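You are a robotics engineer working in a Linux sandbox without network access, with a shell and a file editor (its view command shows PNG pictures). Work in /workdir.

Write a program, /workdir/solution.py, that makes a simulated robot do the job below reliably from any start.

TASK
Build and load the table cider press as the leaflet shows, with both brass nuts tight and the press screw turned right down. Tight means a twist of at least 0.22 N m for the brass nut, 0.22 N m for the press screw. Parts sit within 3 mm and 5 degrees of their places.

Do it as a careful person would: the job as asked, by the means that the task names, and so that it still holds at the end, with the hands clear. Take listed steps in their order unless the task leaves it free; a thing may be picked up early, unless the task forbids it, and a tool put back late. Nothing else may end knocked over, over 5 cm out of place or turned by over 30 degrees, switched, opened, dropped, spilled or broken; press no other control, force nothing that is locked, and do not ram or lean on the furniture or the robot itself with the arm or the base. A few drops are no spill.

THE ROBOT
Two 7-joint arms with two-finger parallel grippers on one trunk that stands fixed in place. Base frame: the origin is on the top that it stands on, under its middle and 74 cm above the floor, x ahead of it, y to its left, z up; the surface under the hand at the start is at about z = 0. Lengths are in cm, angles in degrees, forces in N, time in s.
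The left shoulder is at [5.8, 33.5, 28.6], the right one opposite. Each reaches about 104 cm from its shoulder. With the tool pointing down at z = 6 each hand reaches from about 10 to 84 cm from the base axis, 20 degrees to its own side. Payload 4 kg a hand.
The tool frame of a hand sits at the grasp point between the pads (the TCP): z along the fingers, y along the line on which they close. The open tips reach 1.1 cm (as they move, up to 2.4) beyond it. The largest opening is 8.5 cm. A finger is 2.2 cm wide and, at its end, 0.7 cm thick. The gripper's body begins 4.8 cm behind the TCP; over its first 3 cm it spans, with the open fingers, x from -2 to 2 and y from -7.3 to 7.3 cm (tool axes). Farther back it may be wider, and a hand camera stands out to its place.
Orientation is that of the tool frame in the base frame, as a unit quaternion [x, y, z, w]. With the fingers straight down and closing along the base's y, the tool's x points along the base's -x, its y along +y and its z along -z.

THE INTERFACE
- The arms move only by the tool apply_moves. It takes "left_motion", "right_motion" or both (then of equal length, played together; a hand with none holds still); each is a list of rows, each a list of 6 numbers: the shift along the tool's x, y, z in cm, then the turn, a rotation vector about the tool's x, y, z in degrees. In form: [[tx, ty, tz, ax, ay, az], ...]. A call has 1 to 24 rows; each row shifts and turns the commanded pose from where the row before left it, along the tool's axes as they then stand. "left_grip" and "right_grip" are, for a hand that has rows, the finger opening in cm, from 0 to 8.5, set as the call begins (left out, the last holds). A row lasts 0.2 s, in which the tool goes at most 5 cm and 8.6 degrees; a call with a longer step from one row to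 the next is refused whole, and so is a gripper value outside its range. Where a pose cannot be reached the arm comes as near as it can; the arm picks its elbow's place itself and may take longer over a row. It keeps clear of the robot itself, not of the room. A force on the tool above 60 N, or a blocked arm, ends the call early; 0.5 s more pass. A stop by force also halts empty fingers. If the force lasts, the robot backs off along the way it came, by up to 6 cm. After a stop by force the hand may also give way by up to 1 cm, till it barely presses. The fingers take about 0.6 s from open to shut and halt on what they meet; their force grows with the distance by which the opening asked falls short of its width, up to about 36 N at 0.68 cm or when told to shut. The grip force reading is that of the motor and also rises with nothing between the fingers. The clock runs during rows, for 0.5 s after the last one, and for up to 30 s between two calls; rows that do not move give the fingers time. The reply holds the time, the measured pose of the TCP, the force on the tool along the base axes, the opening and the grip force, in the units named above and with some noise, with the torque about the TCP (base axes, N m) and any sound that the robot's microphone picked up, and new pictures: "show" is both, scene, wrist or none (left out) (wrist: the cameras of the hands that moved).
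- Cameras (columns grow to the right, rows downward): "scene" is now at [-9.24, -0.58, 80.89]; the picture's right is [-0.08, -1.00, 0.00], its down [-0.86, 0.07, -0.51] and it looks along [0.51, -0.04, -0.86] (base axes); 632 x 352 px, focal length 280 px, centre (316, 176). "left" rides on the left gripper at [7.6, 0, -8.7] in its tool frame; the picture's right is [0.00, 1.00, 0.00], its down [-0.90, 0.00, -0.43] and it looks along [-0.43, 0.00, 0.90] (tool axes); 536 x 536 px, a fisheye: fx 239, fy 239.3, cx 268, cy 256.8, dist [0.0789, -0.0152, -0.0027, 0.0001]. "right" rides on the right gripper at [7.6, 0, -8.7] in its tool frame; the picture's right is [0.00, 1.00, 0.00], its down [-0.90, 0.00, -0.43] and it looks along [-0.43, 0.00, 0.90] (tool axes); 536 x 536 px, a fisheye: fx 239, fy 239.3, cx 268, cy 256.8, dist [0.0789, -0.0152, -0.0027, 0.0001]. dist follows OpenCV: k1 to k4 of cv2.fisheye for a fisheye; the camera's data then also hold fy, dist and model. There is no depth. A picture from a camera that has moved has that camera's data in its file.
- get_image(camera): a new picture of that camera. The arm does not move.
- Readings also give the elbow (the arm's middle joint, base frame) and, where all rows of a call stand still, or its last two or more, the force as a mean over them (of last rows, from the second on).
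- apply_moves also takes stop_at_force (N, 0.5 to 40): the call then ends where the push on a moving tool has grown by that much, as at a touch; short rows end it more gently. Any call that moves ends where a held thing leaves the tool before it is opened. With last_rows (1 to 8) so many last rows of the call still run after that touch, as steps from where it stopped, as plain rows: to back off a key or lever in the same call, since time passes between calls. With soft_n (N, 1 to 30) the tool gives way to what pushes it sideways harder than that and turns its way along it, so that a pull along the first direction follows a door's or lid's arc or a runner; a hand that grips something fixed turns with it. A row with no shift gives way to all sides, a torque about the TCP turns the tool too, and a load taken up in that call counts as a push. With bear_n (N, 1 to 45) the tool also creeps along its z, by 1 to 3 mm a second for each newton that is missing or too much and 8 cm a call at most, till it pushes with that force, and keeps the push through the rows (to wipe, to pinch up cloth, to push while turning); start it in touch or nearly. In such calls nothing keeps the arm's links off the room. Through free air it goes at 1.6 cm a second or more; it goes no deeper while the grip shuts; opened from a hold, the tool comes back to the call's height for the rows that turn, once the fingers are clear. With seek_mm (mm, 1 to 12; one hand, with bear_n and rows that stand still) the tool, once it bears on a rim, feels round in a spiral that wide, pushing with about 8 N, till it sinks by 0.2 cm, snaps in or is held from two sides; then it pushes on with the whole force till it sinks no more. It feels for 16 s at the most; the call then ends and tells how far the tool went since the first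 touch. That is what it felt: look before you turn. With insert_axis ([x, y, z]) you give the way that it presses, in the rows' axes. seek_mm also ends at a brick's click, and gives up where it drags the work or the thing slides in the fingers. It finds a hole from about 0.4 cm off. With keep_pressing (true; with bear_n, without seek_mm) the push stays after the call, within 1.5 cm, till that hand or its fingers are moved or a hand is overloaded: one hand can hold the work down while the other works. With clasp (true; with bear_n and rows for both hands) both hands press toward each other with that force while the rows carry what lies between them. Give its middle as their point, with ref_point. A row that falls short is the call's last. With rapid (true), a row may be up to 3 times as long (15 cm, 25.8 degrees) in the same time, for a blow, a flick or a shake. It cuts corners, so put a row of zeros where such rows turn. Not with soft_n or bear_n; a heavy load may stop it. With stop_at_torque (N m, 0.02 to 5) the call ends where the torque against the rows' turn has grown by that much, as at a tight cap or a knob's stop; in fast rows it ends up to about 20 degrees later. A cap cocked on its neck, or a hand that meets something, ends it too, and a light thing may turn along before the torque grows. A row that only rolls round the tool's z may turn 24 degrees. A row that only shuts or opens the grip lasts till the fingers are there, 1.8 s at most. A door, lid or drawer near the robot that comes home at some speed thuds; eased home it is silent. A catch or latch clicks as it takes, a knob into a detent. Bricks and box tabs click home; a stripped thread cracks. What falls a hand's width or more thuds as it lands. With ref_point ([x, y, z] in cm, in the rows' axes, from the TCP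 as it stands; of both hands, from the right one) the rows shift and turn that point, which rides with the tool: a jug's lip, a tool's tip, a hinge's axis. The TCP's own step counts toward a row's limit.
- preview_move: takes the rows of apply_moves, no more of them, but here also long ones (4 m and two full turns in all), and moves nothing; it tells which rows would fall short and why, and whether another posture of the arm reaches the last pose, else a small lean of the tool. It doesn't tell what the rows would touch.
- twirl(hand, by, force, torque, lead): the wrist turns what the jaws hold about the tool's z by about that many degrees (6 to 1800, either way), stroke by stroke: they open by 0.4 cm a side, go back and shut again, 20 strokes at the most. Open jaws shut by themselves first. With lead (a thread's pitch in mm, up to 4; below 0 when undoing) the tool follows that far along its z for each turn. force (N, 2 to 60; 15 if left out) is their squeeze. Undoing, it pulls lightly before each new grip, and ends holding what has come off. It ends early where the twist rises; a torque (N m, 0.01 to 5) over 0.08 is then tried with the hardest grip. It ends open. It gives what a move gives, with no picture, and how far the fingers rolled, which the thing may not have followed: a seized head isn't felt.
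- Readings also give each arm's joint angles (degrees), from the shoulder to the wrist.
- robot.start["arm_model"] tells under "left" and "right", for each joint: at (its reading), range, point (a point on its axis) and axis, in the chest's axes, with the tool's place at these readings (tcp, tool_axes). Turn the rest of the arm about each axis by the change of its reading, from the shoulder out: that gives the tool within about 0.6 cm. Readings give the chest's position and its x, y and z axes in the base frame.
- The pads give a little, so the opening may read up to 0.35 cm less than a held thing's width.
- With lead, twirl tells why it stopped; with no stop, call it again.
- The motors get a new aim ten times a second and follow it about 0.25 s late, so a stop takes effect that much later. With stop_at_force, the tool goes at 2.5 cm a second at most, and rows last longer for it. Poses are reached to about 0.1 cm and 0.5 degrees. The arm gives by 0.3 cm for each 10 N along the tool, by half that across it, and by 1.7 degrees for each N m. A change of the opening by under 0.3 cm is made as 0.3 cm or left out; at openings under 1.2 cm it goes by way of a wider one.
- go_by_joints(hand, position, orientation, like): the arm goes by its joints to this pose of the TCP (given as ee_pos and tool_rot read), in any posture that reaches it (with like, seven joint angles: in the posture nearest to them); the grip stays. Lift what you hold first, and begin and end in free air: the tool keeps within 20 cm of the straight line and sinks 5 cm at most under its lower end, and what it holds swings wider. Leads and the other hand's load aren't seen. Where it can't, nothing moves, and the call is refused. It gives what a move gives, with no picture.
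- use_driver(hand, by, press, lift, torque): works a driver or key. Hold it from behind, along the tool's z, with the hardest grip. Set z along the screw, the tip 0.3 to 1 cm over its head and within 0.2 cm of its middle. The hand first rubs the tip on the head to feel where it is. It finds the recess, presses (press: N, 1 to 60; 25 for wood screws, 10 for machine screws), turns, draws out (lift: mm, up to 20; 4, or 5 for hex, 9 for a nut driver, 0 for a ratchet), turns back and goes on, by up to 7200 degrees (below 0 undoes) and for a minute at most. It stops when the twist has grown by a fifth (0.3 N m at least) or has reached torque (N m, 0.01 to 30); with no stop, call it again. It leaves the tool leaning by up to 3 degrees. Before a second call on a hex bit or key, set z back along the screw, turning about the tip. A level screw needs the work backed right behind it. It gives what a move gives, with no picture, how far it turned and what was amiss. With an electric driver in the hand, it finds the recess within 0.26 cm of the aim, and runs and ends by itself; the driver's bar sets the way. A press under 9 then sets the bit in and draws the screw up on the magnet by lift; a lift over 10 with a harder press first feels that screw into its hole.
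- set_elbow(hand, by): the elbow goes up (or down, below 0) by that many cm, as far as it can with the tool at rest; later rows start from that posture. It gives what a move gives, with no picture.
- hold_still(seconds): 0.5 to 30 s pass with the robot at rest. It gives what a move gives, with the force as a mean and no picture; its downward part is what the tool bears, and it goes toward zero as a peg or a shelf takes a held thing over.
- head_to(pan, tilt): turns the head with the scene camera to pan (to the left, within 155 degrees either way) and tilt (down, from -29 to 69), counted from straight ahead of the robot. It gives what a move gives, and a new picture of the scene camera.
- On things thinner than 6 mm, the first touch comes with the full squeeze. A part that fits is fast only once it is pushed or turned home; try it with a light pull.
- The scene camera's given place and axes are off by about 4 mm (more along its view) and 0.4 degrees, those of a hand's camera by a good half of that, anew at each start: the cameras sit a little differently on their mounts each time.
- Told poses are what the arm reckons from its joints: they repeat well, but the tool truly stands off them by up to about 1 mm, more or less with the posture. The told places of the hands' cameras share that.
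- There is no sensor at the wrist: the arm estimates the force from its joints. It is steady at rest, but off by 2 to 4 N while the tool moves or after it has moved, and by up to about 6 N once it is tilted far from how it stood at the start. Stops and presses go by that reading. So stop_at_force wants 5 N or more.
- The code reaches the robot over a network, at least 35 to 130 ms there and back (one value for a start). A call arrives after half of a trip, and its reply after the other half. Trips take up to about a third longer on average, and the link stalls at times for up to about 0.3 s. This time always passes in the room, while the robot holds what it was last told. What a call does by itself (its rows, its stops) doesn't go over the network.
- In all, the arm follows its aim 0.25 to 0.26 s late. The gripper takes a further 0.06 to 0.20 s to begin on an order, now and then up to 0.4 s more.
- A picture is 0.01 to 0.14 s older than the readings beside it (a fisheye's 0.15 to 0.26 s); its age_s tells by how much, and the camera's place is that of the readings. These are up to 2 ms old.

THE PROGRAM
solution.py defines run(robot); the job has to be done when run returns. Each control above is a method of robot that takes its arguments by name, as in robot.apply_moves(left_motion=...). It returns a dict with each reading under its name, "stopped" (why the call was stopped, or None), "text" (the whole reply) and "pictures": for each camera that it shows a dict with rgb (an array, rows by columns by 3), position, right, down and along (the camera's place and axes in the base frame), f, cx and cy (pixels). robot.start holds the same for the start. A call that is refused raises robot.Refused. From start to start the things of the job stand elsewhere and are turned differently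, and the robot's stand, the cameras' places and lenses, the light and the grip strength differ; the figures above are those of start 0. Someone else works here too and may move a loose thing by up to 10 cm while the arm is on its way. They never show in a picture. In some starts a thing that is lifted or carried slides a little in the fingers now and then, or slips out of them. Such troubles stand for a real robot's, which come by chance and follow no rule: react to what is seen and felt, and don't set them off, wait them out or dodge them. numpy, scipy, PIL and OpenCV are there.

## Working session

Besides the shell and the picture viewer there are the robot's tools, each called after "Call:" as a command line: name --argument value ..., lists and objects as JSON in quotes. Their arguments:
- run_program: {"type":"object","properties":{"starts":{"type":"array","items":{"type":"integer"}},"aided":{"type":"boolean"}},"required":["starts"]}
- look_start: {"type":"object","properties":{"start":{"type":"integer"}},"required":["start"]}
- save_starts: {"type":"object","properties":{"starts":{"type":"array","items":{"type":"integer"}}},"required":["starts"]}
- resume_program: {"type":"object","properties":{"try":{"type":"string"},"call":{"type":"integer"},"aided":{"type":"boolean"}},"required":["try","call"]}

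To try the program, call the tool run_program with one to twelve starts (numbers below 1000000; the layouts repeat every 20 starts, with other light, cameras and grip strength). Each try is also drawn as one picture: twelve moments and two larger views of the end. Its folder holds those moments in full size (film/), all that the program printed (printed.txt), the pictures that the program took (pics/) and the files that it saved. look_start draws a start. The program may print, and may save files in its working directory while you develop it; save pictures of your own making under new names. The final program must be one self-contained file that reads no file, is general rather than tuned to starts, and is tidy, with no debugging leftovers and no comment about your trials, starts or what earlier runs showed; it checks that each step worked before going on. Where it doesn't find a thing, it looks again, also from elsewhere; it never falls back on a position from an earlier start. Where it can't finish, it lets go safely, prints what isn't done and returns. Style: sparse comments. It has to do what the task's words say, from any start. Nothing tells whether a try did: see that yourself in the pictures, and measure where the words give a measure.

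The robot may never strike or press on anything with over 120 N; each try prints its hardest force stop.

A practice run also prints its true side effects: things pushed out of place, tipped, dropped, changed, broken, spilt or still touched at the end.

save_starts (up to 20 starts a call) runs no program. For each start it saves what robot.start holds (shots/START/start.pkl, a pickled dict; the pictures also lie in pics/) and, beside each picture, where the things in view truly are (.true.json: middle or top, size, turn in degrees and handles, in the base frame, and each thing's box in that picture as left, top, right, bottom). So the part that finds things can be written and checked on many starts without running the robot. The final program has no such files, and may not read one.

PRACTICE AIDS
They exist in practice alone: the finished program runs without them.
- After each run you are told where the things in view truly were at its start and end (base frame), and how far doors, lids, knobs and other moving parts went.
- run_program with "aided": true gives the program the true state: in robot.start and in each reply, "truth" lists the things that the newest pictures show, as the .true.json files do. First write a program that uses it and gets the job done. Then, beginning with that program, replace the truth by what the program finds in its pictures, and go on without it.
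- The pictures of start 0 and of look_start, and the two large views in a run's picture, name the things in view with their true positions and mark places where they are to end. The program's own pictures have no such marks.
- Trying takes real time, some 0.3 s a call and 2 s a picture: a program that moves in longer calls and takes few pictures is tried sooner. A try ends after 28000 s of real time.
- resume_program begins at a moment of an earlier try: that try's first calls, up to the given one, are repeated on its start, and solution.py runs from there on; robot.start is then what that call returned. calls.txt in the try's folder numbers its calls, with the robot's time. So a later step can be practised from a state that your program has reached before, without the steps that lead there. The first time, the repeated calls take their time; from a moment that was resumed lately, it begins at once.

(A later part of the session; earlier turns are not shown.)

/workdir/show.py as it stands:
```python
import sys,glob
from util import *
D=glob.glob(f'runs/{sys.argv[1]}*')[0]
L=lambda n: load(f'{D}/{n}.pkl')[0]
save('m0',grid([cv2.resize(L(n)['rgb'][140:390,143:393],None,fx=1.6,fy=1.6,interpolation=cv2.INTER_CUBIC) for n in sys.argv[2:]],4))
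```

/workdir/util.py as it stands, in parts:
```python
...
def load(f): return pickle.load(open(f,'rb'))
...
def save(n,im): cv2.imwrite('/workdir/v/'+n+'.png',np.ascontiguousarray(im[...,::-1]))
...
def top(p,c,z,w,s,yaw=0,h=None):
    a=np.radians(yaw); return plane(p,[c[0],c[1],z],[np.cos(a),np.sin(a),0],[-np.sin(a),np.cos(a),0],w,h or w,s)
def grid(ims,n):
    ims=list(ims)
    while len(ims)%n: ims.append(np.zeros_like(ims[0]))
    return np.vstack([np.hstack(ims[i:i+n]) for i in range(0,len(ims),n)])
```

Call:
run_program --starts '[21,22,23,26,27,28,29,31,32,33,34,35]' --aided true

```text
start 21: the program ran to its end; ended at 61 s after 22 calls; force stops 0; side effects: none; picture: runs/010_start21/film.png
truly, at the start (base frame, cm): slotted foot ring middle [62.5, -27.3, 2.3], turned -46.0 degrees; press stave middle [43.8, 28.7, 6.2], turned 37.0 degrees; press stave middle [39.7, 40.5, 6.2], turned -54.0 degrees; press stave middle [26.7, 18.6, 6.2], turned -25.0 degrees; press stave middle [26.8, 27.0, 6.2], turned -135.0 degrees; press stave middle [32.7, 29.6, 6.2], turned 129.0 degrees; press stave middle [39.3, 18.9, 6.2], turned -58.0 degrees; press stave middle [48.1, 29.1, 6.2], turned -73.0 degrees; press stave middle [19.3, 29.2, 6.2], turned -110.0 degrees; press stave middle [21.7, 23.7, 6.2], turned -25.0 degrees; press stave middle [25.8, 24.8, 6.2], turned 44.0 degrees; top hoop middle [89.3, -17.4, 2.2], turned -134.0 degrees; apple pulp bag middle [76.9, -4.6, 5.2], turned 33.0 degrees; pressing plate middle [77.2, -36.0, 3.2], turned -26.0 degrees; cross beam middle [61.9, 11.0, 2.2], turned 135.0 degrees; washer middle [32.2, 40.7, 2.2], turned 135.0 degrees
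truly, at the end (base frame, cm): slotted foot ring middle [62.5, -27.3, 2.3], turned -46.0 degrees; press stave middle [43.8, 28.7, 6.2], turned 37.0 degrees; press stave middle [26.7, 18.6, 6.2], turned -25.0 degrees; press stave middle [26.8, 27.0, 6.2], turned -135.0 degrees; press stave middle [32.7, 29.6, 6.2], turned 129.0 degrees; press stave middle [39.3, 18.9, 6.2], turned -58.0 degrees; press stave middle [48.1, 29.1, 6.2], turned -73.0 degrees; press stave middle [19.3, 29.2, 6.2], turned -110.0 degrees; press stave middle [21.7, 23.7, 6.2], turned -25.0 degrees; press stave middle [25.8, 24.8, 6.2], turned 44.0 degrees; top hoop middle [89.3, -17.4, 2.2], turned -134.0 degrees; apple pulp bag middle [76.9, -4.6, 5.2], turned 33.0 degrees; pressing plate middle [77.2, -36.0, 3.2], turned -26.0 degrees; cross beam middle [61.9, 11.0, 2.2], turned 135.0 degrees; washer middle [32.2, 40.7, 2.2], turned 135.0 degrees; washer middle [27.9, 36.4, 2.2], turned 135.0 degrees
real 2650 109 60.5

start 22: the program ran to its end; ended at 55 s after 20 calls; force stops 0; side effects: none; picture: runs/010_start22/film.png
truly, at the start (base frame, cm): slotted foot ring middle [57.3, -27.6, 2.3], turned 135.0 degrees; press stave middle [33.0, 31.9, 6.2], turned 139.0 degrees; press stave middle [38.3, 9.7, 6.2], turned 60.0 degrees; press stave middle [11.6, 21.2, 6.2], turned 25.0 degrees; press stave middle [14.5, 22.3, 6.2], turned -133.0 degrees; press stave middle [19.5, 12.0, 6.2], turned -130.0 degrees; press stave middle [23.1, 9.6, 6.2], turned -67.0 degrees; press stave middle [32.5, 18.2, 6.2], turned 45.0 degrees; press stave middle [16.7, 27.6, 6.2], turned -67.0 degrees; press stave middle [13.4, 13.5, 6.2], turned -135.0 degrees; press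 stave middle [23.8, 25.5, 6.2], turned -110.0 degrees; top hoop middle [85.2, -25.7, 2.1], turned -180.0 degrees; apple pulp bag middle [68.4, -13.3, 5.2], turned 135.0 degrees; pressing plate middle [71.2, -45.2, 3.2], turned 0.0 degrees; cross beam middle [54.8, 3.9, 2.2], turned 135.0 degrees; washer middle [25.1, 33.6, 2.2], turned 135.0 degrees
truly, at the end (base frame, cm): slotted foot ring middle [57.3, -27.6, 2.3], turned 135.0 degrees; press stave middle [33.0, 31.9, 6.2], turned 139.0 degrees; press stave middle [38.3, 9.7, 6.2], turned 60.0 degrees; press stave middle [11.6, 21.2, 6.2], turned 25.0 degrees; press stave middle [14.5, 22.3, 6.2], turned -133.0 degrees; press stave middle [19.5, 12.0, 6.2], turned -130.0 degrees; press stave middle [23.1, 9.6, 6.2], turned -67.0 degrees; press stave middle [32.5, 18.2, 6.2], turned 45.0 degrees; press stave middle [16.7, 27.6, 6.2], turned -67.0 degrees; press stave middle [13.4, 13.5, 6.2], turned -135.0 degrees; press stave middle [23.8, 25.5, 6.2], turned -110.0 degrees; top hoop middle [85.2, -25.7, 2.1], turned -180.0 degrees; apple pulp bag middle [68.4, -13.3, 5.2], turned 135.0 degrees; pressing plate middle [71.2, -45.2, 3.2], turned 0.0 degrees; cross beam middle [54.8, 3.9, 2.2], turned 135.0 degrees; washer middle [25.1, 33.6, 2.2], turned 135.0 degrees
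real 2670 100 54.5

start 23: the program ran to its end; ended at 54 s after 19 calls; force stops 0; side effects: none; picture: runs/010_start23/film.png
truly, at the start (base frame, cm): slotted foot ring middle [57.3, -27.6, 2.3], turned 135.0 degrees; press stave middle [10.4, 8.8, 6.2], turned -40.0 degrees; press stave middle [29.4, 34.7, 6.2], turned 35.0 degrees; press stave middle [13.9, 18.8, 6.2], turned 147.0 degrees; press stave middle [17.2, 17.5, 6.2], turned 100.0 degrees; press stave middle [19.4, 24.8, 6.2], turned 124.0 degrees; press stave middle [33.0, 21.2, 6.2], turned -41.0 degrees; press stave middle [46.8, 19.4, 6.2], turned 11.0 degrees; press stave middle [22.2, 21.7, 6.2], turned -44.0 degrees; press stave middle [9.9, 13.0, 6.2], turned -127.0 degrees; press stave middle [11.8, 21.7, 6.2], turned -55.0 degrees; top hoop middle [79.2, -26.1, 2.2], turned 135.0 degrees; apple pulp bag middle [68.5, -13.3, 5.2], turned 135.0 degrees; pressing plate middle [71.2, -43.4, 3.2], turned 57.0 degrees; cross beam middle [54.8, 3.9, 2.2], turned 135.0 degrees; washer middle [25.1, 33.6, 2.2], turned 135.0 degrees
truly, at the end (base frame, cm): slotted foot ring middle [57.3, -27.6, 2.3], turned 135.0 degrees; press stave middle [10.4, 8.8, 6.2], turned -40.0 degrees; press stave middle [29.4, 34.7, 6.2], turned 35.0 degrees; press stave middle [13.9, 18.8, 6.2], turned 147.0 degrees; press stave middle [17.2, 17.5, 6.2], turned 100.0 degrees; press stave middle [19.4, 24.8, 6.2], turned 124.0 degrees; press stave middle [33.0, 21.2, 6.2], turned -41.0 degrees; press stave middle [46.8, 19.4, 6.2], turned 11.0 degrees; press stave middle [22.2, 21.7, 6.2], turned -44.0 degrees; press stave middle [9.9, 13.0, 6.2], turned -127.0 degrees; press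 stave middle [11.8, 21.7, 6.2], turned -55.0 degrees; top hoop middle [79.2, -26.1, 2.2], turned 135.0 degrees; apple pulp bag middle [68.5, -13.3, 5.2], turned 135.0 degrees; pressing plate middle [71.2, -43.4, 3.2], turned 57.0 degrees; cross beam middle [54.8, 3.9, 2.2], turned 135.0 degrees; washer middle [25.1, 33.6, 2.2], turned 135.0 degrees
real 2659 101 53.7

start 26: the program ran to its end; ended at 58 s after 22 calls; force stops 0; side effects: none; picture: runs/010_start26/film.png
truly, at the start (base frame, cm): slotted foot ring middle [57.3, -27.6, 2.3], turned 135.0 degrees; press stave middle [27.2, 7.1, 6.2], turned 163.0 degrees; press stave middle [19.7, 1.5, 6.2], turned -70.0 degrees; press stave middle [14.4, 19.0, 6.2], turned 90.0 degrees; press stave middle [12.6, 23.2, 6.2], turned 31.0 degrees; press stave middle [7.0, 14.6, 6.2], turned 33.0 degrees; press stave middle [43.8, 20.3, 6.2], turned 110.0 degrees; press stave middle [25.5, -1.2, 6.2], turned 98.0 degrees; press stave middle [19.0, 14.6, 6.2], turned 6.0 degrees; press stave middle [17.0, 26.9, 6.2], turned 4.0 degrees; press stave middle [32.2, 29.1, 6.2], turned -99.0 degrees; top hoop middle [79.2, -26.2, 2.2], turned 135.0 degrees; apple pulp bag middle [68.4, -13.3, 5.2], turned 135.0 degrees; pressing plate middle [66.4, -46.5, 3.2], turned -105.0 degrees; cross beam middle [54.8, 3.9, 2.2], turned 135.0 degrees; washer middle [25.1, 33.6, 2.2], turned 135.0 degrees
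truly, at the end (base frame, cm): slotted foot ring middle [57.3, -27.6, 2.3], turned 135.0 degrees; press stave middle [27.2, 7.1, 6.2], turned 163.0 degrees; press stave middle [19.7, 1.5, 6.2], turned -70.0 degrees; press stave middle [14.4, 19.0, 6.2], turned 90.0 degrees; press stave middle [12.6, 23.2, 6.2], turned 31.0 degrees; press stave middle [7.0, 14.6, 6.2], turned 33.0 degrees; press stave middle [43.8, 20.3, 6.2], turned 110.0 degrees; press stave middle [25.5, -1.2, 6.2], turned 98.0 degrees; press stave middle [19.0, 14.6, 6.2], turned 6.0 degrees; press stave middle [17.0, 26.9, 6.2], turned 4.0 degrees; press stave middle [32.2, 29.1, 6.2], turned -99.0 degrees; top hoop middle [79.2, -26.2, 2.2], turned 135.0 degrees; apple pulp bag middle [68.4, -13.3, 5.2], turned 135.0 degrees; pressing plate middle [66.4, -46.5, 3.2], turned -105.0 degrees; cross beam middle [54.8, 3.9, 2.2], turned 135.0 degrees; washer middle [25.1, 33.6, 2.2], turned 135.0 degrees
real 2671 101 57.9

start 27: the program ran to its end; ended at 58 s after 23 calls; force stops 0; side effects: none; picture: runs/010_start27/film.png
truly, at the start (base frame, cm): slotted foot ring middle [57.3, -27.6, 2.3], turned 135.0 degrees; press stave middle [18.2, 32.0, 6.2], turned -15.0 degrees; press stave middle [28.1, 2.6, 6.2], turned 47.0 degrees; press stave middle [9.1, 14.1, 6.2], turned 54.0 degrees; press stave middle [15.5, 17.6, 6.2], turned -149.0 degrees; press stave middle [22.3, 23.3, 6.2], turned -15.0 degrees; press stave middle [18.2, -11.6, 0.5], turned -29.0 degrees; press stave middle [31.2, 19.3, 6.2], turned 39.0 degrees; press stave middle [20.6, 12.9, 6.2], turned 37.0 degrees; press stave middle [18.3, 25.3, 6.2], turned -140.0 degrees; press stave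 middle [27.7, 26.7, 6.2], turned 110.0 degrees; top hoop middle [86.1, -27.2, 2.0], turned -31.0 degrees; apple pulp bag middle [68.5, -13.3, 5.2], turned 135.0 degrees; pressing plate middle [73.3, -45.7, 3.0], turned -73.0 degrees; cross beam middle [54.8, 3.9, 2.2], turned 135.0 degrees; washer middle [25.1, 33.6, 2.2], turned 135.0 degrees
truly, at the end (base frame, cm): slotted foot ring middle [57.3, -27.6, 2.3], turned 135.0 degrees; press stave middle [18.2, 32.0, 6.2], turned -15.0 degrees; press stave middle [28.1, 2.6, 6.2], turned 47.0 degrees; press stave middle [9.1, 14.1, 6.2], turned 54.0 degrees; press stave middle [15.5, 17.6, 6.2], turned -149.0 degrees; press stave middle [22.3, 23.3, 6.2], turned -15.0 degrees; press stave middle [18.2, -11.6, 0.5], turned -29.0 degrees; press stave middle [31.2, 19.3, 6.2], turned 39.0 degrees; press stave middle [20.6, 12.9, 6.2], turned 37.0 degrees; press stave middle [18.3, 25.3, 6.2], turned -140.0 degrees; press stave middle [27.7, 26.7, 6.2], turned 110.0 degrees; top hoop middle [86.1, -27.2, 2.0], turned -31.0 degrees; apple pulp bag middle [68.5, -13.3, 5.2], turned 135.0 degrees; pressing plate middle [73.3, -45.7, 3.0], turned -73.0 degrees; cross beam middle [54.8, 3.9, 2.2], turned 135.0 degrees; washer middle [25.1, 33.6, 2.2], turned 135.0 degrees
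real 2516 124 58.3

start 28: the program ran to its end; ended at 58 s after 22 calls; force stops 0; side effects: none; picture: runs/010_start28/film.png
truly, at the start (base frame, cm): slotted foot ring middle [57.3, -27.6, 2.3], turned 135.0 degrees; press stave middle [21.3, -0.9, 6.2], turned -168.0 degrees; press stave middle [32.3, 4.3, 6.2], turned -9.0 degrees; press stave middle [33.6, 28.5, 6.2], turned 3.0 degrees; press stave middle [16.8, 26.6, 6.2], turned -155.0 degrees; press stave middle [22.7, 23.8, 6.2], turned -25.0 degrees; press stave middle [42.6, 21.6, 6.2], turned 174.0 degrees; press stave middle [28.9, -10.7, 6.2], turned 18.0 degrees; press stave middle [19.3, 11.7, 6.2], turned 0.0 degrees; press stave middle [16.1, 17.4, 6.2], turned -2.0 degrees; press stave middle [14.1, 21.8, 6.2], turned -120.0 degrees; top hoop middle [83.2, -31.2, 2.2], turned -142.0 degrees; apple pulp bag middle [68.7, -14.2, 5.2], turned 108.0 degrees; pressing plate middle [67.5, -41.9, 3.2], turned 157.0 degrees; cross beam middle [58.6, 6.9, 2.2], turned -43.0 degrees; washer middle [25.1, 33.6, 2.2], turned 135.0 degrees
truly, at the end (base frame, cm): slotted foot ring middle [57.3, -27.6, 2.3], turned 135.0 degrees; press stave middle [21.3, -0.9, 6.2], turned -168.0 degrees; press stave middle [32.3, 4.3, 6.2], turned -9.0 degrees; press stave middle [33.6, 28.5, 6.2], turned 3.0 degrees; press stave middle [16.8, 26.6, 6.2], turned -155.0 degrees; press stave middle [22.7, 23.8, 6.2], turned -25.0 degrees; press stave middle [42.6, 21.6, 6.2], turned 174.0 degrees; press stave middle [28.9, -10.7, 6.2], turned 18.0 degrees; press stave middle [19.3, 11.7, 6.2], turned 0.0 degrees; press stave middle [16.1, 17.4, 6.2], turned -2.0 degrees; press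 stave middle [14.1, 21.8, 6.2], turned -120.0 degrees; top hoop middle [83.2, -31.2, 2.2], turned -142.0 degrees; apple pulp bag middle [68.7, -14.2, 5.2], turned 108.0 degrees; pressing plate middle [67.5, -41.9, 3.2], turned 157.0 degrees; cross beam middle [58.6, 6.9, 2.2], turned -43.0 degrees; washer middle [25.1, 33.6, 2.2], turned 135.0 degrees
real 2515 125 58.1

start 29: the program ran to its end; ended at 54 s after 20 calls; force stops 0; side effects: none; picture: runs/010_start29/film.png
truly, at the start (base frame, cm): slotted foot ring middle [54.4, -34.1, 2.3], turned 47.0 degrees; press stave middle [35.9, -17.8, 6.2], turned 30.0 degrees; press stave middle [25.7, -3.5, 6.2], turned -16.0 degrees; press stave middle [18.1, 27.3, 6.2], turned 58.0 degrees; press stave middle [12.9, 18.7, 6.2], turned -108.0 degrees; press stave middle [34.6, 28.7, 6.2], turned 6.0 degrees; press stave middle [10.3, 2.0, 1.1], turned 45.0 degrees; press stave middle [13.9, 37.8, 0.5], turned -173.0 degrees; press stave middle [25.2, 22.9, 6.2], turned 80.0 degrees; press stave middle [20.7, 12.4, 6.2], turned 95.0 degrees; press stave middle [5.2, 16.4, 6.2], turned -138.0 degrees; top hoop middle [84.6, -32.1, 2.2], turned -112.0 degrees; apple pulp bag middle [71.8, -10.8, 5.2], turned 108.0 degrees; pressing plate middle [67.1, -44.5, 3.2], turned 134.0 degrees; cross beam middle [54.8, 3.9, 2.2], turned 135.0 degrees; washer middle [25.1, 33.6, 2.2], turned 135.0 degrees
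truly, at the end (base frame, cm): slotted foot ring middle [54.4, -34.1, 2.3], turned 47.0 degrees; press stave middle [35.9, -17.8, 6.2], turned 30.0 degrees; press stave middle [25.7, -3.5, 6.2], turned -16.0 degrees; press stave middle [18.1, 27.3, 6.2], turned 58.0 degrees; press stave middle [12.9, 18.7, 6.2], turned -108.0 degrees; press stave middle [34.6, 28.7, 6.2], turned 6.0 degrees; press stave middle [10.3, 2.0, 1.1], turned 45.0 degrees; press stave middle [13.9, 37.8, 0.5], turned -173.0 degrees; press stave middle [25.2, 22.9, 6.2], turned 80.0 degrees; press stave middle [20.7, 12.4, 6.2], turned 95.0 degrees; press stave middle [5.2, 16.4, 6.2], turned -138.0 degrees; top hoop middle [84.6, -32.1, 2.2], turned -112.0 degrees; apple pulp bag middle [71.8, -10.8, 5.2], turned 108.0 degrees; pressing plate middle [67.1, -44.5, 3.2], turned 134.0 degrees; cross beam middle [54.8, 3.9, 2.2], turned 135.0 degrees; washer middle [25.1, 33.6, 2.2], turned 135.0 degrees
real 2599 111 53.8

start 31: the program ran to its end; ended at 57 s after 21 calls; force stops 0; side effects: none; picture: runs/010_start31/film.png
truly, at the start (base frame, cm): slotted foot ring middle [57.3, -27.6, 2.3], turned 135.0 degrees; press stave middle [30.5, 35.0, 6.2], turned -106.0 degrees; press stave middle [44.3, 21.6, 6.2], turned -38.0 degrees; press stave middle [29.1, 22.2, 6.2], turned -61.0 degrees; press stave middle [18.2, 12.9, 6.2], turned -76.0 degrees; press stave middle [30.0, 29.3, 6.2], turned -147.0 degrees; press stave middle [33.2, 31.4, 6.2], turned -66.0 degrees; press stave middle [18.7, -1.3, 6.2], turned 24.0 degrees; press stave middle [13.1, 20.1, 6.2], turned 4.0 degrees; press stave middle [13.4, 13.5, 6.2], turned -135.0 degrees; press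 stave middle [5.9, 17.3, 6.2], turned 26.0 degrees; top hoop middle [79.2, -26.1, 2.2], turned 135.0 degrees; apple pulp bag middle [68.5, -13.3, 5.2], turned 135.0 degrees; pressing plate middle [73.5, -44.6, 3.1], turned -31.0 degrees; cross beam middle [56.2, 8.9, 2.2], turned -38.0 degrees; washer middle [25.1, 33.6, 2.2], turned 135.0 degrees
truly, at the end (base frame, cm): slotted foot ring middle [57.3, -27.6, 2.3], turned 135.0 degrees; press stave middle [30.5, 35.0, 6.2], turned -106.0 degrees; press stave middle [44.3, 21.6, 6.2], turned -38.0 degrees; press stave middle [29.1, 22.2, 6.2], turned -61.0 degrees; press stave middle [18.2, 12.9, 6.2], turned -76.0 degrees; press stave middle [30.0, 29.3, 6.2], turned -147.0 degrees; press stave middle [33.2, 31.4, 6.2], turned -66.0 degrees; press stave middle [18.7, -1.3, 6.2], turned 24.0 degrees; press stave middle [13.1, 20.1, 6.2], turned 4.0 degrees; press stave middle [13.4, 13.5, 6.2], turned -135.0 degrees; press stave middle [5.9, 17.3, 6.2], turned 26.0 degrees; top hoop middle [79.2, -26.1, 2.2], turned 135.0 degrees; apple pulp bag middle [68.5, -13.3, 5.2], turned 135.0 degrees; pressing plate middle [73.5, -44.6, 3.1], turned -31.0 degrees; cross beam middle [56.2, 8.9, 2.2], turned -38.0 degrees; washer middle [25.1, 33.6, 2.2], turned 135.0 degrees
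real 2598 113 56.5

start 32: the program ran to its end; ended at 53 s after 20 calls; force stops 0; side effects: none; picture: runs/010_start32/film.png
truly, at the start (base frame, cm): slotted foot ring middle [59.5, -23.7, 2.3], turned -135.0 degrees; press stave middle [29.6, 13.7, 6.2], turned -120.0 degrees; press stave middle [12.8, 5.9, 6.2], turned -164.0 degrees; press stave middle [23.3, 16.3, 6.2], turned -135.0 degrees; press stave middle [18.5, 13.7, 6.2], turned -119.0 degrees; press stave middle [23.8, 22.0, 6.2], turned -6.0 degrees; press stave middle [26.9, 5.6, 6.2], turned 102.0 degrees; press stave middle [6.1, 12.5, 6.2], turned 46.0 degrees; press stave middle [11.2, 24.0, 6.2], turned -168.0 degrees; press stave middle [15.3, 7.8, 6.2], turned -147.0 degrees; press stave middle [31.3, 30.1, 6.2], turned -91.0 degrees; top hoop middle [85.9, -30.1, 2.2], turned -151.0 degrees; apple pulp bag middle [72.1, -13.6, 5.2], turned 121.0 degrees; pressing plate middle [72.0, -44.1, 3.2], turned 20.0 degrees; cross beam middle [54.8, 3.9, 2.2], turned 135.0 degrees; washer middle [25.1, 33.6, 2.2], turned 135.0 degrees
truly, at the end (base frame, cm): slotted foot ring middle [59.5, -23.7, 2.3], turned -135.0 degrees; press stave middle [29.6, 13.7, 6.2], turned -120.0 degrees; press stave middle [12.8, 5.9, 6.2], turned -164.0 degrees; press stave middle [23.3, 16.3, 6.2], turned -135.0 degrees; press stave middle [18.5, 13.7, 6.2], turned -119.0 degrees; press stave middle [23.8, 22.0, 6.2], turned -6.0 degrees; press stave middle [26.9, 5.6, 6.2], turned 102.0 degrees; press stave middle [6.1, 12.5, 6.2], turned 46.0 degrees; press stave middle [11.2, 24.0, 6.2], turned -168.0 degrees; press stave middle [15.3, 7.8, 6.2], turned -147.0 degrees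; press stave middle [31.3, 30.1, 6.2], turned -91.0 degrees; top hoop middle [85.9, -30.1, 2.2], turned -151.0 degrees; apple pulp bag middle [72.1, -13.6, 5.2], turned 121.0 degrees; pressing plate middle [72.0, -44.1, 3.2], turned 20.0 degrees; cross beam middle [54.8, 3.9, 2.2], turned 135.0 degrees; washer middle [25.1, 33.6, 2.2], turned 135.0 degrees
real 2571 122 52.6

start 33: the program ran to its end; ended at 58 s after 23 calls; force stops 0; side effects: none; picture: runs/010_start33/film.png
truly, at the start (base frame, cm): slotted foot ring middle [57.3, -27.6, 2.3], turned 135.0 degrees; press stave middle [49.8, 16.2, 6.2], turned 54.0 degrees; press stave middle [13.4, 7.3, 6.2], turned 162.0 degrees; press stave middle [23.3, 16.3, 6.2], turned -135.0 degrees; press stave middle [15.5, 18.7, 6.2], turned -177.0 degrees; press stave middle [26.5, 27.8, 6.2], turned -44.0 degrees; press stave middle [28.3, 4.5, 6.2], turned 165.0 degrees; press stave middle [37.9, 27.7, 6.2], turned 1.0 degrees; press stave middle [22.5, 24.3, 6.2], turned 143.0 degrees; press stave middle [18.7, 14.9, 6.2], turned 136.0 degrees; press stave middle [10.0, 21.4, 6.2], turned 16.0 degrees; top hoop middle [79.2, -26.1, 2.2], turned 135.0 degrees; apple pulp bag middle [68.5, -13.3, 5.2], turned 135.0 degrees; pressing plate middle [69.2, -44.2, 3.2], turned -144.0 degrees; cross beam middle [54.8, 3.9, 2.2], turned 135.0 degrees; washer middle [25.1, 33.6, 2.2], turned 135.0 degrees
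truly, at the end (base frame, cm): slotted foot ring middle [57.3, -27.6, 2.3], turned 135.0 degrees; press stave middle [49.8, 16.2, 6.2], turned 54.0 degrees; press stave middle [13.4, 7.3, 6.2], turned 162.0 degrees; press stave middle [23.3, 16.3, 6.2], turned -135.0 degrees; press stave middle [15.5, 18.7, 6.2], turned -177.0 degrees; press stave middle [26.5, 27.8, 6.2], turned -44.0 degrees; press stave middle [28.3, 4.5, 6.2], turned 165.0 degrees; press stave middle [37.9, 27.7, 6.2], turned 1.0 degrees; press stave middle [22.5, 24.3, 6.2], turned 143.0 degrees; press stave middle [18.7, 14.9, 6.2], turned 136.0 degrees; press stave middle [10.0, 21.4, 6.2], turned 16.0 degrees; top hoop middle [79.2, -26.1, 2.2], turned 135.0 degrees; apple pulp bag middle [68.5, -13.3, 5.2], turned 135.0 degrees; pressing plate middle [69.2, -44.2, 3.2], turned -144.0 degrees; cross beam middle [54.8, 3.9, 2.2], turned 135.0 degrees; washer middle [25.1, 33.6, 2.2], turned 135.0 degrees
real 2582 122 57.6

start 34: the program ran to its end; ended at 54 s after 20 calls; force stops 0; side effects: none; picture: runs/010_start34/film.png
truly, at the start (base frame, cm): slotted foot ring middle [57.3, -27.6, 2.3], turned 135.0 degrees; press stave middle [4.6, 14.6, 6.2], turned 4.0 degrees; press stave middle [39.2, 11.5, 6.2], turned -128.0 degrees; press stave middle [22.3, 22.4, 6.2], turned 111.0 degrees; press stave middle [19.9, 15.4, 6.2], turned 37.0 degrees; press stave middle [13.7, 9.9, 6.2], turned 32.0 degrees; press stave middle [33.7, 14.5, 6.2], turned -25.0 degrees; press stave middle [15.1, 2.8, 6.2], turned 121.0 degrees; press stave middle [18.4, 25.1, 6.2], turned 39.0 degrees; press stave middle [26.6, 19.7, 6.2], turned -146.0 degrees; press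 stave middle [12.9, 18.8, 6.2], turned 23.0 degrees; top hoop middle [83.7, -28.8, 2.2], turned 129.0 degrees; apple pulp bag middle [68.5, -13.3, 5.2], turned 135.0 degrees; pressing plate middle [67.9, -43.7, 3.2], turned 119.0 degrees; cross beam middle [54.8, 3.9, 2.2], turned 135.0 degrees; washer middle [25.1, 33.6, 2.2], turned 135.0 degrees
truly, at the end (base frame, cm): slotted foot ring middle [57.3, -27.6, 2.3], turned 135.0 degrees; press stave middle [4.6, 14.6, 6.2], turned 4.0 degrees; press stave middle [39.2, 11.5, 6.2], turned -128.0 degrees; press stave middle [22.3, 22.4, 6.2], turned 111.0 degrees; press stave middle [19.9, 15.4, 6.2], turned 37.0 degrees; press stave middle [13.7, 9.9, 6.2], turned 32.0 degrees; press stave middle [33.7, 14.5, 6.2], turned -25.0 degrees; press stave middle [15.1, 2.8, 6.2], turned 121.0 degrees; press stave middle [18.4, 25.1, 6.2], turned 39.0 degrees; press stave middle [26.6, 19.7, 6.2], turned -146.0 degrees; press stave middle [12.9, 18.8, 6.2], turned 23.0 degrees; top hoop middle [83.7, -28.8, 2.2], turned 129.0 degrees; apple pulp bag middle [68.5, -13.3, 5.2], turned 135.0 degrees; pressing plate middle [67.9, -43.7, 3.2], turned 119.0 degrees; cross beam middle [54.8, 3.9, 2.2], turned 135.0 degrees; washer middle [25.1, 33.6, 2.2], turned 135.0 degrees
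real 2512 119 54.4

start 35: the program ran to its end; ended at 56 s after 21 calls; force stops 0; side effects: none; picture: runs/010_start35/film.png
truly, at the start (base frame, cm): slotted foot ring middle [57.3, -27.6, 2.3], turned 135.0 degrees; press stave middle [22.4, 12.1, 6.2], turned 70.0 degrees; press stave middle [28.3, 19.5, 6.2], turned 97.0 degrees; press stave middle [10.7, 11.9, 6.2], turned -136.0 degrees; press stave middle [7.1, 14.3, 6.2], turned 49.0 degrees; press stave middle [23.3, 21.5, 6.2], turned 134.0 degrees; press stave middle [22.6, -2.7, 6.2], turned -7.0 degrees; press stave middle [24.1, 7.2, 6.2], turned -166.0 degrees; press stave middle [26.6, 26.7, 6.2], turned 42.0 degrees; press stave middle [13.3, 7.9, 6.2], turned 62.0 degrees; press stave middle [9.8, 17.1, 6.2], turned -135.0 degrees; top hoop middle [79.2, -26.1, 2.2], turned 135.0 degrees; apple pulp bag middle [68.5, -13.3, 5.2], turned 135.0 degrees; pressing plate middle [67.0, -41.8, 3.2], turned -143.0 degrees; cross beam middle [54.8, 3.9, 2.2], turned 135.0 degrees; washer middle [25.1, 33.6, 2.2], turned 135.0 degrees
truly, at the end (base frame, cm): slotted foot ring middle [57.3, -27.6, 2.3], turned 135.0 degrees; press stave middle [22.4, 12.1, 6.2], turned 70.0 degrees; press stave middle [28.3, 19.5, 6.2], turned 97.0 degrees; press stave middle [10.7, 11.9, 6.2], turned -136.0 degrees; press stave middle [7.1, 14.3, 6.2], turned 49.0 degrees; press stave middle [23.3, 21.5, 6.2], turned 134.0 degrees; press stave middle [22.6, -2.7, 6.2], turned -7.0 degrees; press stave middle [24.1, 7.2, 6.2], turned -166.0 degrees; press stave middle [26.6, 26.7, 6.2], turned 42.0 degrees; press stave middle [13.3, 7.9, 6.2], turned 62.0 degrees; press stave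 middle [9.8, 17.1, 6.2], turned -135.0 degrees; top hoop middle [79.2, -26.1, 2.2], turned 135.0 degrees; apple pulp bag middle [68.5, -13.3, 5.2], turned 135.0 degrees; pressing plate middle [67.0, -41.8, 3.2], turned -143.0 degrees; cross beam middle [54.8, 3.9, 2.2], turned 135.0 degrees; washer middle [25.1, 33.6, 2.2], turned 135.0 degrees
real 2500 116 56.3
```

```bash
cd /workdir && python3 - <<'E'
from util import *
np.set_printoptions(precision=1,suppress=True,linewidth=200)
for r in ('010_start21','010_start27'):
  S=load(f'runs/{r}/survey.pkl')
  for l in S['log']:
    if len(l)>6: print(l[0],l[1],round(l[2],1),l[3],l[4][6].round(),'->',round(l[6],1),l[7],round(l[8]-l[5],1),l[9])
print([l[10] for l in S['log'] if len(l)>6][0])
E
cat runs/008_start0/printed.txt | cut -c1-330; ls runs/008_start0
```

```text
3 right 9.7 [ 60.8  38.   46.   66.1 -26.4  85.7 -79.4] -98.0 -> 5.3 [ 52.2  34.8  27.3  65.5 -15.3  82.8 -87.1] 1.5 [-0. -0.  0.]
9 left 13.5 [-81.9 -18.9 -49.4 112.2 -14.3  80.5 146.5] 120.0 -> 4.3 [-44.7 -11.4 -26.6 112.7  -5.1  77.5 129.7] 2.2 [0. 0. 0.]
10 left 16.2 [-25.4 -22.7 -44.6 114.3 -16.   82.8 135.4] 104.0 -> 8.8 [ -2.2 -16.5 -33.3 114.4  -9.3  79.6 121.8] 1.7 [-0.1  0.   0.1]
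13 left 11.8 [ 15.6  45.2 -50.   56.9  32.9  90.3 109.2] 129.0 -> 1.1 [ 35.   37.4  -2.   58.2   1.2  84.5 128.1] 2.5 [0.  0.  0.1]
15 left 10.9 [ 62.5  42.1  51.5  61.  -31.7  89.6 -93.9] -115.0 -> 4.2 [  50.4   37.1   22.6   60.4  -13.5   84.7 -105.3] 1.9 [ 0.  -0.   0.1]
0 left 10.4 [-113.3   15.1 -110.1  100.1   14.1   85.2  111.4] 129.0 -> 7.4 [-120.3   11.5 -112.2  100.2   10.7   84.3  116.8] 1.1 [0. 0. 0.]
1 right 7.1 [ 11.2  25.4 -32.2  83.2  13.6  75.4 125.7] 138.0 -> 3.7 [ 21.2  23.  -16.3  83.6   6.5  74.4 132. ] 1.3 [-0. -0.  0.]
9 left 10.2 [-124.5   16.9 -127.8  112.2   13.3   78.6  102.5] 120.0 -> 7.3 [-134.9   14.2 -133.5  112.3   10.2   77.8  108. ] 1.3 [ 0. -0. -0.]
13 left 7.2 [-121.9  -38.3 -149.6   60.2  -18.7   85.7  132.8] 119.0 -> 5.7 [-125.   -37.4 -156.4   60.3  -14.5   84.8  130.2] 1.1 [-0.1  0.  -0.1]
14 left 13.2 [-107.9  -39.9 -125.7   66.7  -31.3   87.8   21.7] -3.0 -> 3.7 [-126.9  -32.3 -166.2   67.7   -7.4   80.9    5.3] 2.2 [ 0.  0. -0.]
15 left 12.8 [-109.2  -44.1 -125.7   58.7  -34.    91.4 -101.7] -125.0 -> 4.3 [-124.5  -37.1 -163.6   59.6   -9.4   84.5 -116.2] 2.1 [-0.  0. -0.]
time: 3.8
left_ee_pos: [32.03, 42.03, 36.0]
left_tool_rot: [-0.572, 0.82, 0.001, 0.001]
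left_ft_force: [-0.9, -1.8, -0.6]
left_ft_torque: [0.33, 0.01, -0.18]
left_opening: 8.53
left_finger_force: 0.1
left_joint angles: [-120.3, 11.5, -112.2, 100.2, 10.7, 84.3, 116.8]
left_elbow: [0.89, 39.0, 69.88]

left jump [36. 22. 34.] [36.08, 21.93, 34.01] [19.0, 1.5, -1.0, 98.9, 0.0, 79.5, 114.9] 166.6 None
left BAD [35. 14. 25.] err [-1.43  1.86 -2.06] [-0.1 -0.2 23.5] [-8.4, 76.4, -127.8, 112.6, 60.0, 117.4, 175.2] [-1.0, 0.7, 0.3] 4.97 180.2 
left BAD [25.45 33.95  4.22] err [0.22 0.39 2.27] [ 1.6 -1.7 -0.1] [-62.9, 64.8, -88.8, 140.9, 64.1, 65.0, 64.2] [-3.0, 0.4, 6.3] 3.96 192.2 stopped in row 10 (left hand): the force
washer [25.64, 34.33, 6.64] [-0.379, 0.92, -0.037, -0.089] F [-0.8, 1.0, 1.1] T [-0.14, -0.11, -0.1] o 0.32 30.1 None ['hardest press of base, trunk or arm so far: 55 N', 'stops so far: 3, the hardest at 69 N']
left go [3.533e+01 3.000e-02 2.402e+01] err [0.04 0.18 0.26] [-0.3  0.5 -0.1]  [-1.0, 0.9, 1.2] 0.32 203.8 
left go [3.533e+01 3.000e-02 2.082e+01] err [0.02 0.2  2.87] [-0.3  0.5 -0.1]  [-0.8, 1.6, 1.4] 0.32 206.5 stopped in row 5 (left hand): the force 
seek [35.16, 0.2, 23.75] [-0.365, 0.926, -0.037, -0.093] F [-2.1, -2.5, 5.7] T [-0.05, -0.25, -0.12] o 0.32 30.0 None ['the left tool went since the first touch: [-0.2, -0.01, 0.06]', 'hardest press of base, trunk or arm so far: 55 N', 'stops so far: 3, the hardest at 69 N']
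left go [30.97 14.41  3.85] err [ 0.03  0.29 -0.17] [ 0.3 -0.1 -0.2]  [-1.8, 0.1, 1.4] 4.61 235.8 
nut [31.02, 14.71, 3.66] [-0.257, 0.966, 0.001, 0.002] F [-2.1, -0.6, 1.3] T [0.19, -0.32, -0.01] o 3.31 35.9 None ['hardest press of base, trunk or arm so far: 55 N', 'stops so far: 3, the hardest at 69 N']
left go [35.  -0.3 24.8] err [ 0.02  0.2  -0.21] [ 0.3 -0.2 -0.1]  [-0.4, -0.6, 0.6] 3.31 243.4 
left go [35.  -0.3 22. ] err [-0.06  0.2   1.84] [ 0.3 -0.2 -0.1]  [-1.5, 0.0, 1.4] 3.31 246.5 stopped in row 7 (left hand): the force 
real 154.88210248947144 247.7
twirl {'by': 360, 'lead': 1.25, 'torque': 0.3} t=267.1 [34.89, -0.12, 23.49] [0.866, -0.499, -0.002, -0.004] F [-2.6, 0.3, 2.4] T [0.16, -0.01, -0.01] o 0.72 35.6 the grip shut on nothing ['heard: thud', 'hardest press of base, trunk or arm so far: 55 N', 'stops so far: 3, the hardest at 69 N', 'fingers rolled: 60.0', 'strokes: 
    [18.8, 28.8, -45.9, 92.0, 22.0, 69.0, -9.4]
real 190.0539186000824 268.2
calls.txt
film
film.png
n0.pkl
n1.pkl
n2.pkl
n3.pkl
n4.pkl
n5.pkl
n6.pkl
n7.pkl
pics
printed.txt
solution.py
w0.pkl
w1.pkl
w2.pkl
w3.pkl
w4.pkl
w5.pkl
```

```bash
cd /workdir && python3 - <<'E'
from util import *
import glob
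for f in sorted(glob.glob('runs/0*/survey.pkl')):
    S=load(f); seen={}
    for v in S['views']:
        for t in v[6] or []:
            if t['name'] not in('press stave','slotted foot ring','top hoop','apple pulp bag','pressing plate','cross beam','washer'): seen[(t['name'],tuple(t['centre']))]=t
    print(f[5:16],[(t['name'],t['centre'],t['size'],t['yaw'],t['tilt']) for t in seen.values()])
E
grep -n "" runs/008_start0/calls.txt | cut -c1-150 | sed -n '1,3p;60,135p' | awk 'NR%3==0'
```

```text
009_start20 []
009_start24 []
009_start25 []
009_start30 []
010_start21 []
010_start22 []
010_start23 []
010_start26 []
010_start27 []
010_start28 []
010_start29 []
010_start31 []
010_start32 []
010_start33 []
010_start34 []
010_start35 []
3:3 4.7 s apply_moves
62:62 75.2 s apply_moves
65:65 80.0 s apply_moves
68:68 82.8 s get_image
71:71 87.1 s get_image
74:74 90.6 s get_image
77:77 96.7 s apply_moves
80:80 100.2 s apply_moves
83:83 106.1 s apply_moves
86:86 109.2 s apply_moves
89:89 115.4 s apply_moves
92:92 118.0 s apply_moves
95:95 124.0 s apply_moves
98:98 125.1 s apply_moves
101:101 138.7 s go_by_joints
104:104 142.4 s apply_moves
107:107 146.0 s apply_moves
110:110 149.8 s apply_moves
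113:113 154.5 s get_image
116:116 166.6 s go_by_joints
119:119 170.0 s apply_moves
122:122 177.5 s apply_moves
125:125 182.4 s apply_moves
128:128 189.0 s apply_moves
131:131 194.5 s apply_moves
134:134 199.6 s apply_moves
```

```bash
cd /workdir && python3 show.py 008 n0 n1 w0 w1 n3 n4 n5 n6 n7 w3 w4 w5
```

```text
(no output)
```

View /workdir/v/m0.png

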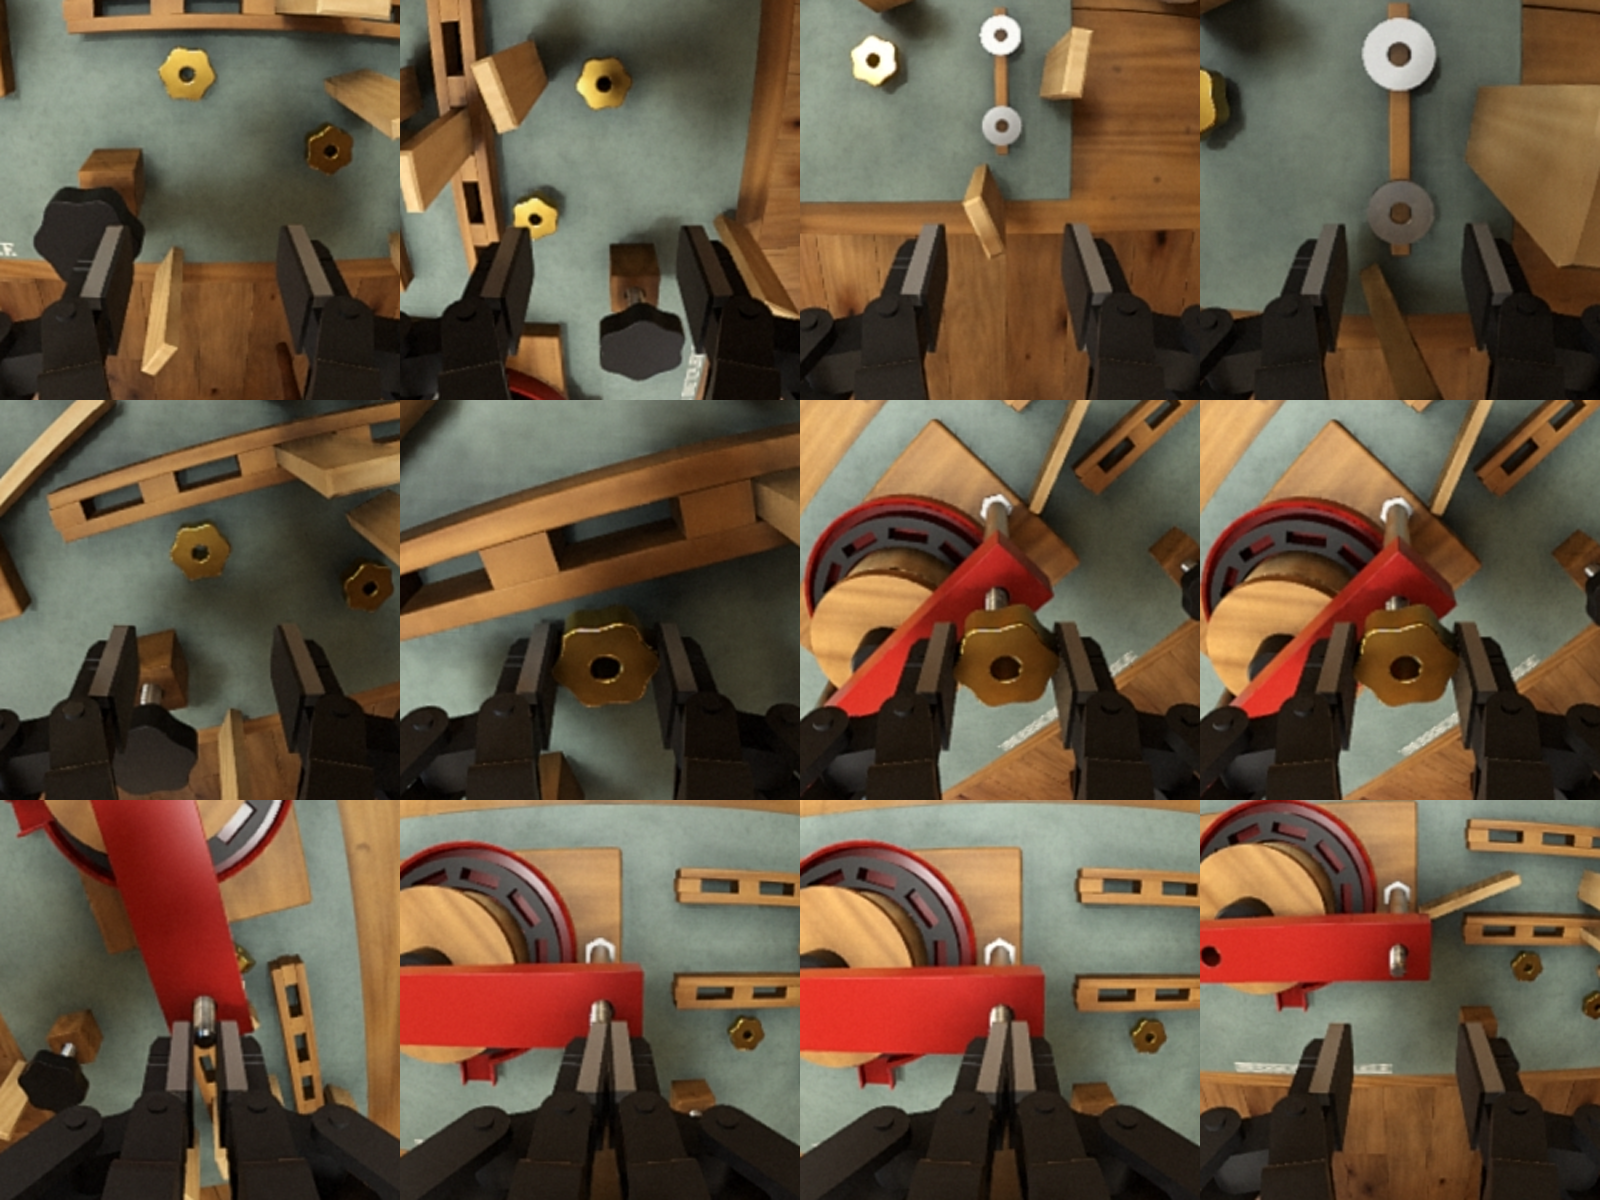

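```bash
cd /workdir && python3 - <<'E'
from util import *
import glob
ims=[]
for f in sorted(glob.glob('runs/0*/survey.pkl'),key=lambda f:f[-13:]):
    S=load(f); w=[t for t in S['start']['truth'] if t['name']=='washer'][0]['centre']; c=(w[0]+14.2,w[1]-17.85)
    vs=[v[1] for v in S['views']]
    p=vs[10]
    im=top(p,c,2.5,26,15); cv2.putText(im,f[14:16],(5,20),0,.7,(255,255,255),2); ims.append(im)
save('a',grid(ims,4))
E
```

```text
(no output)
```

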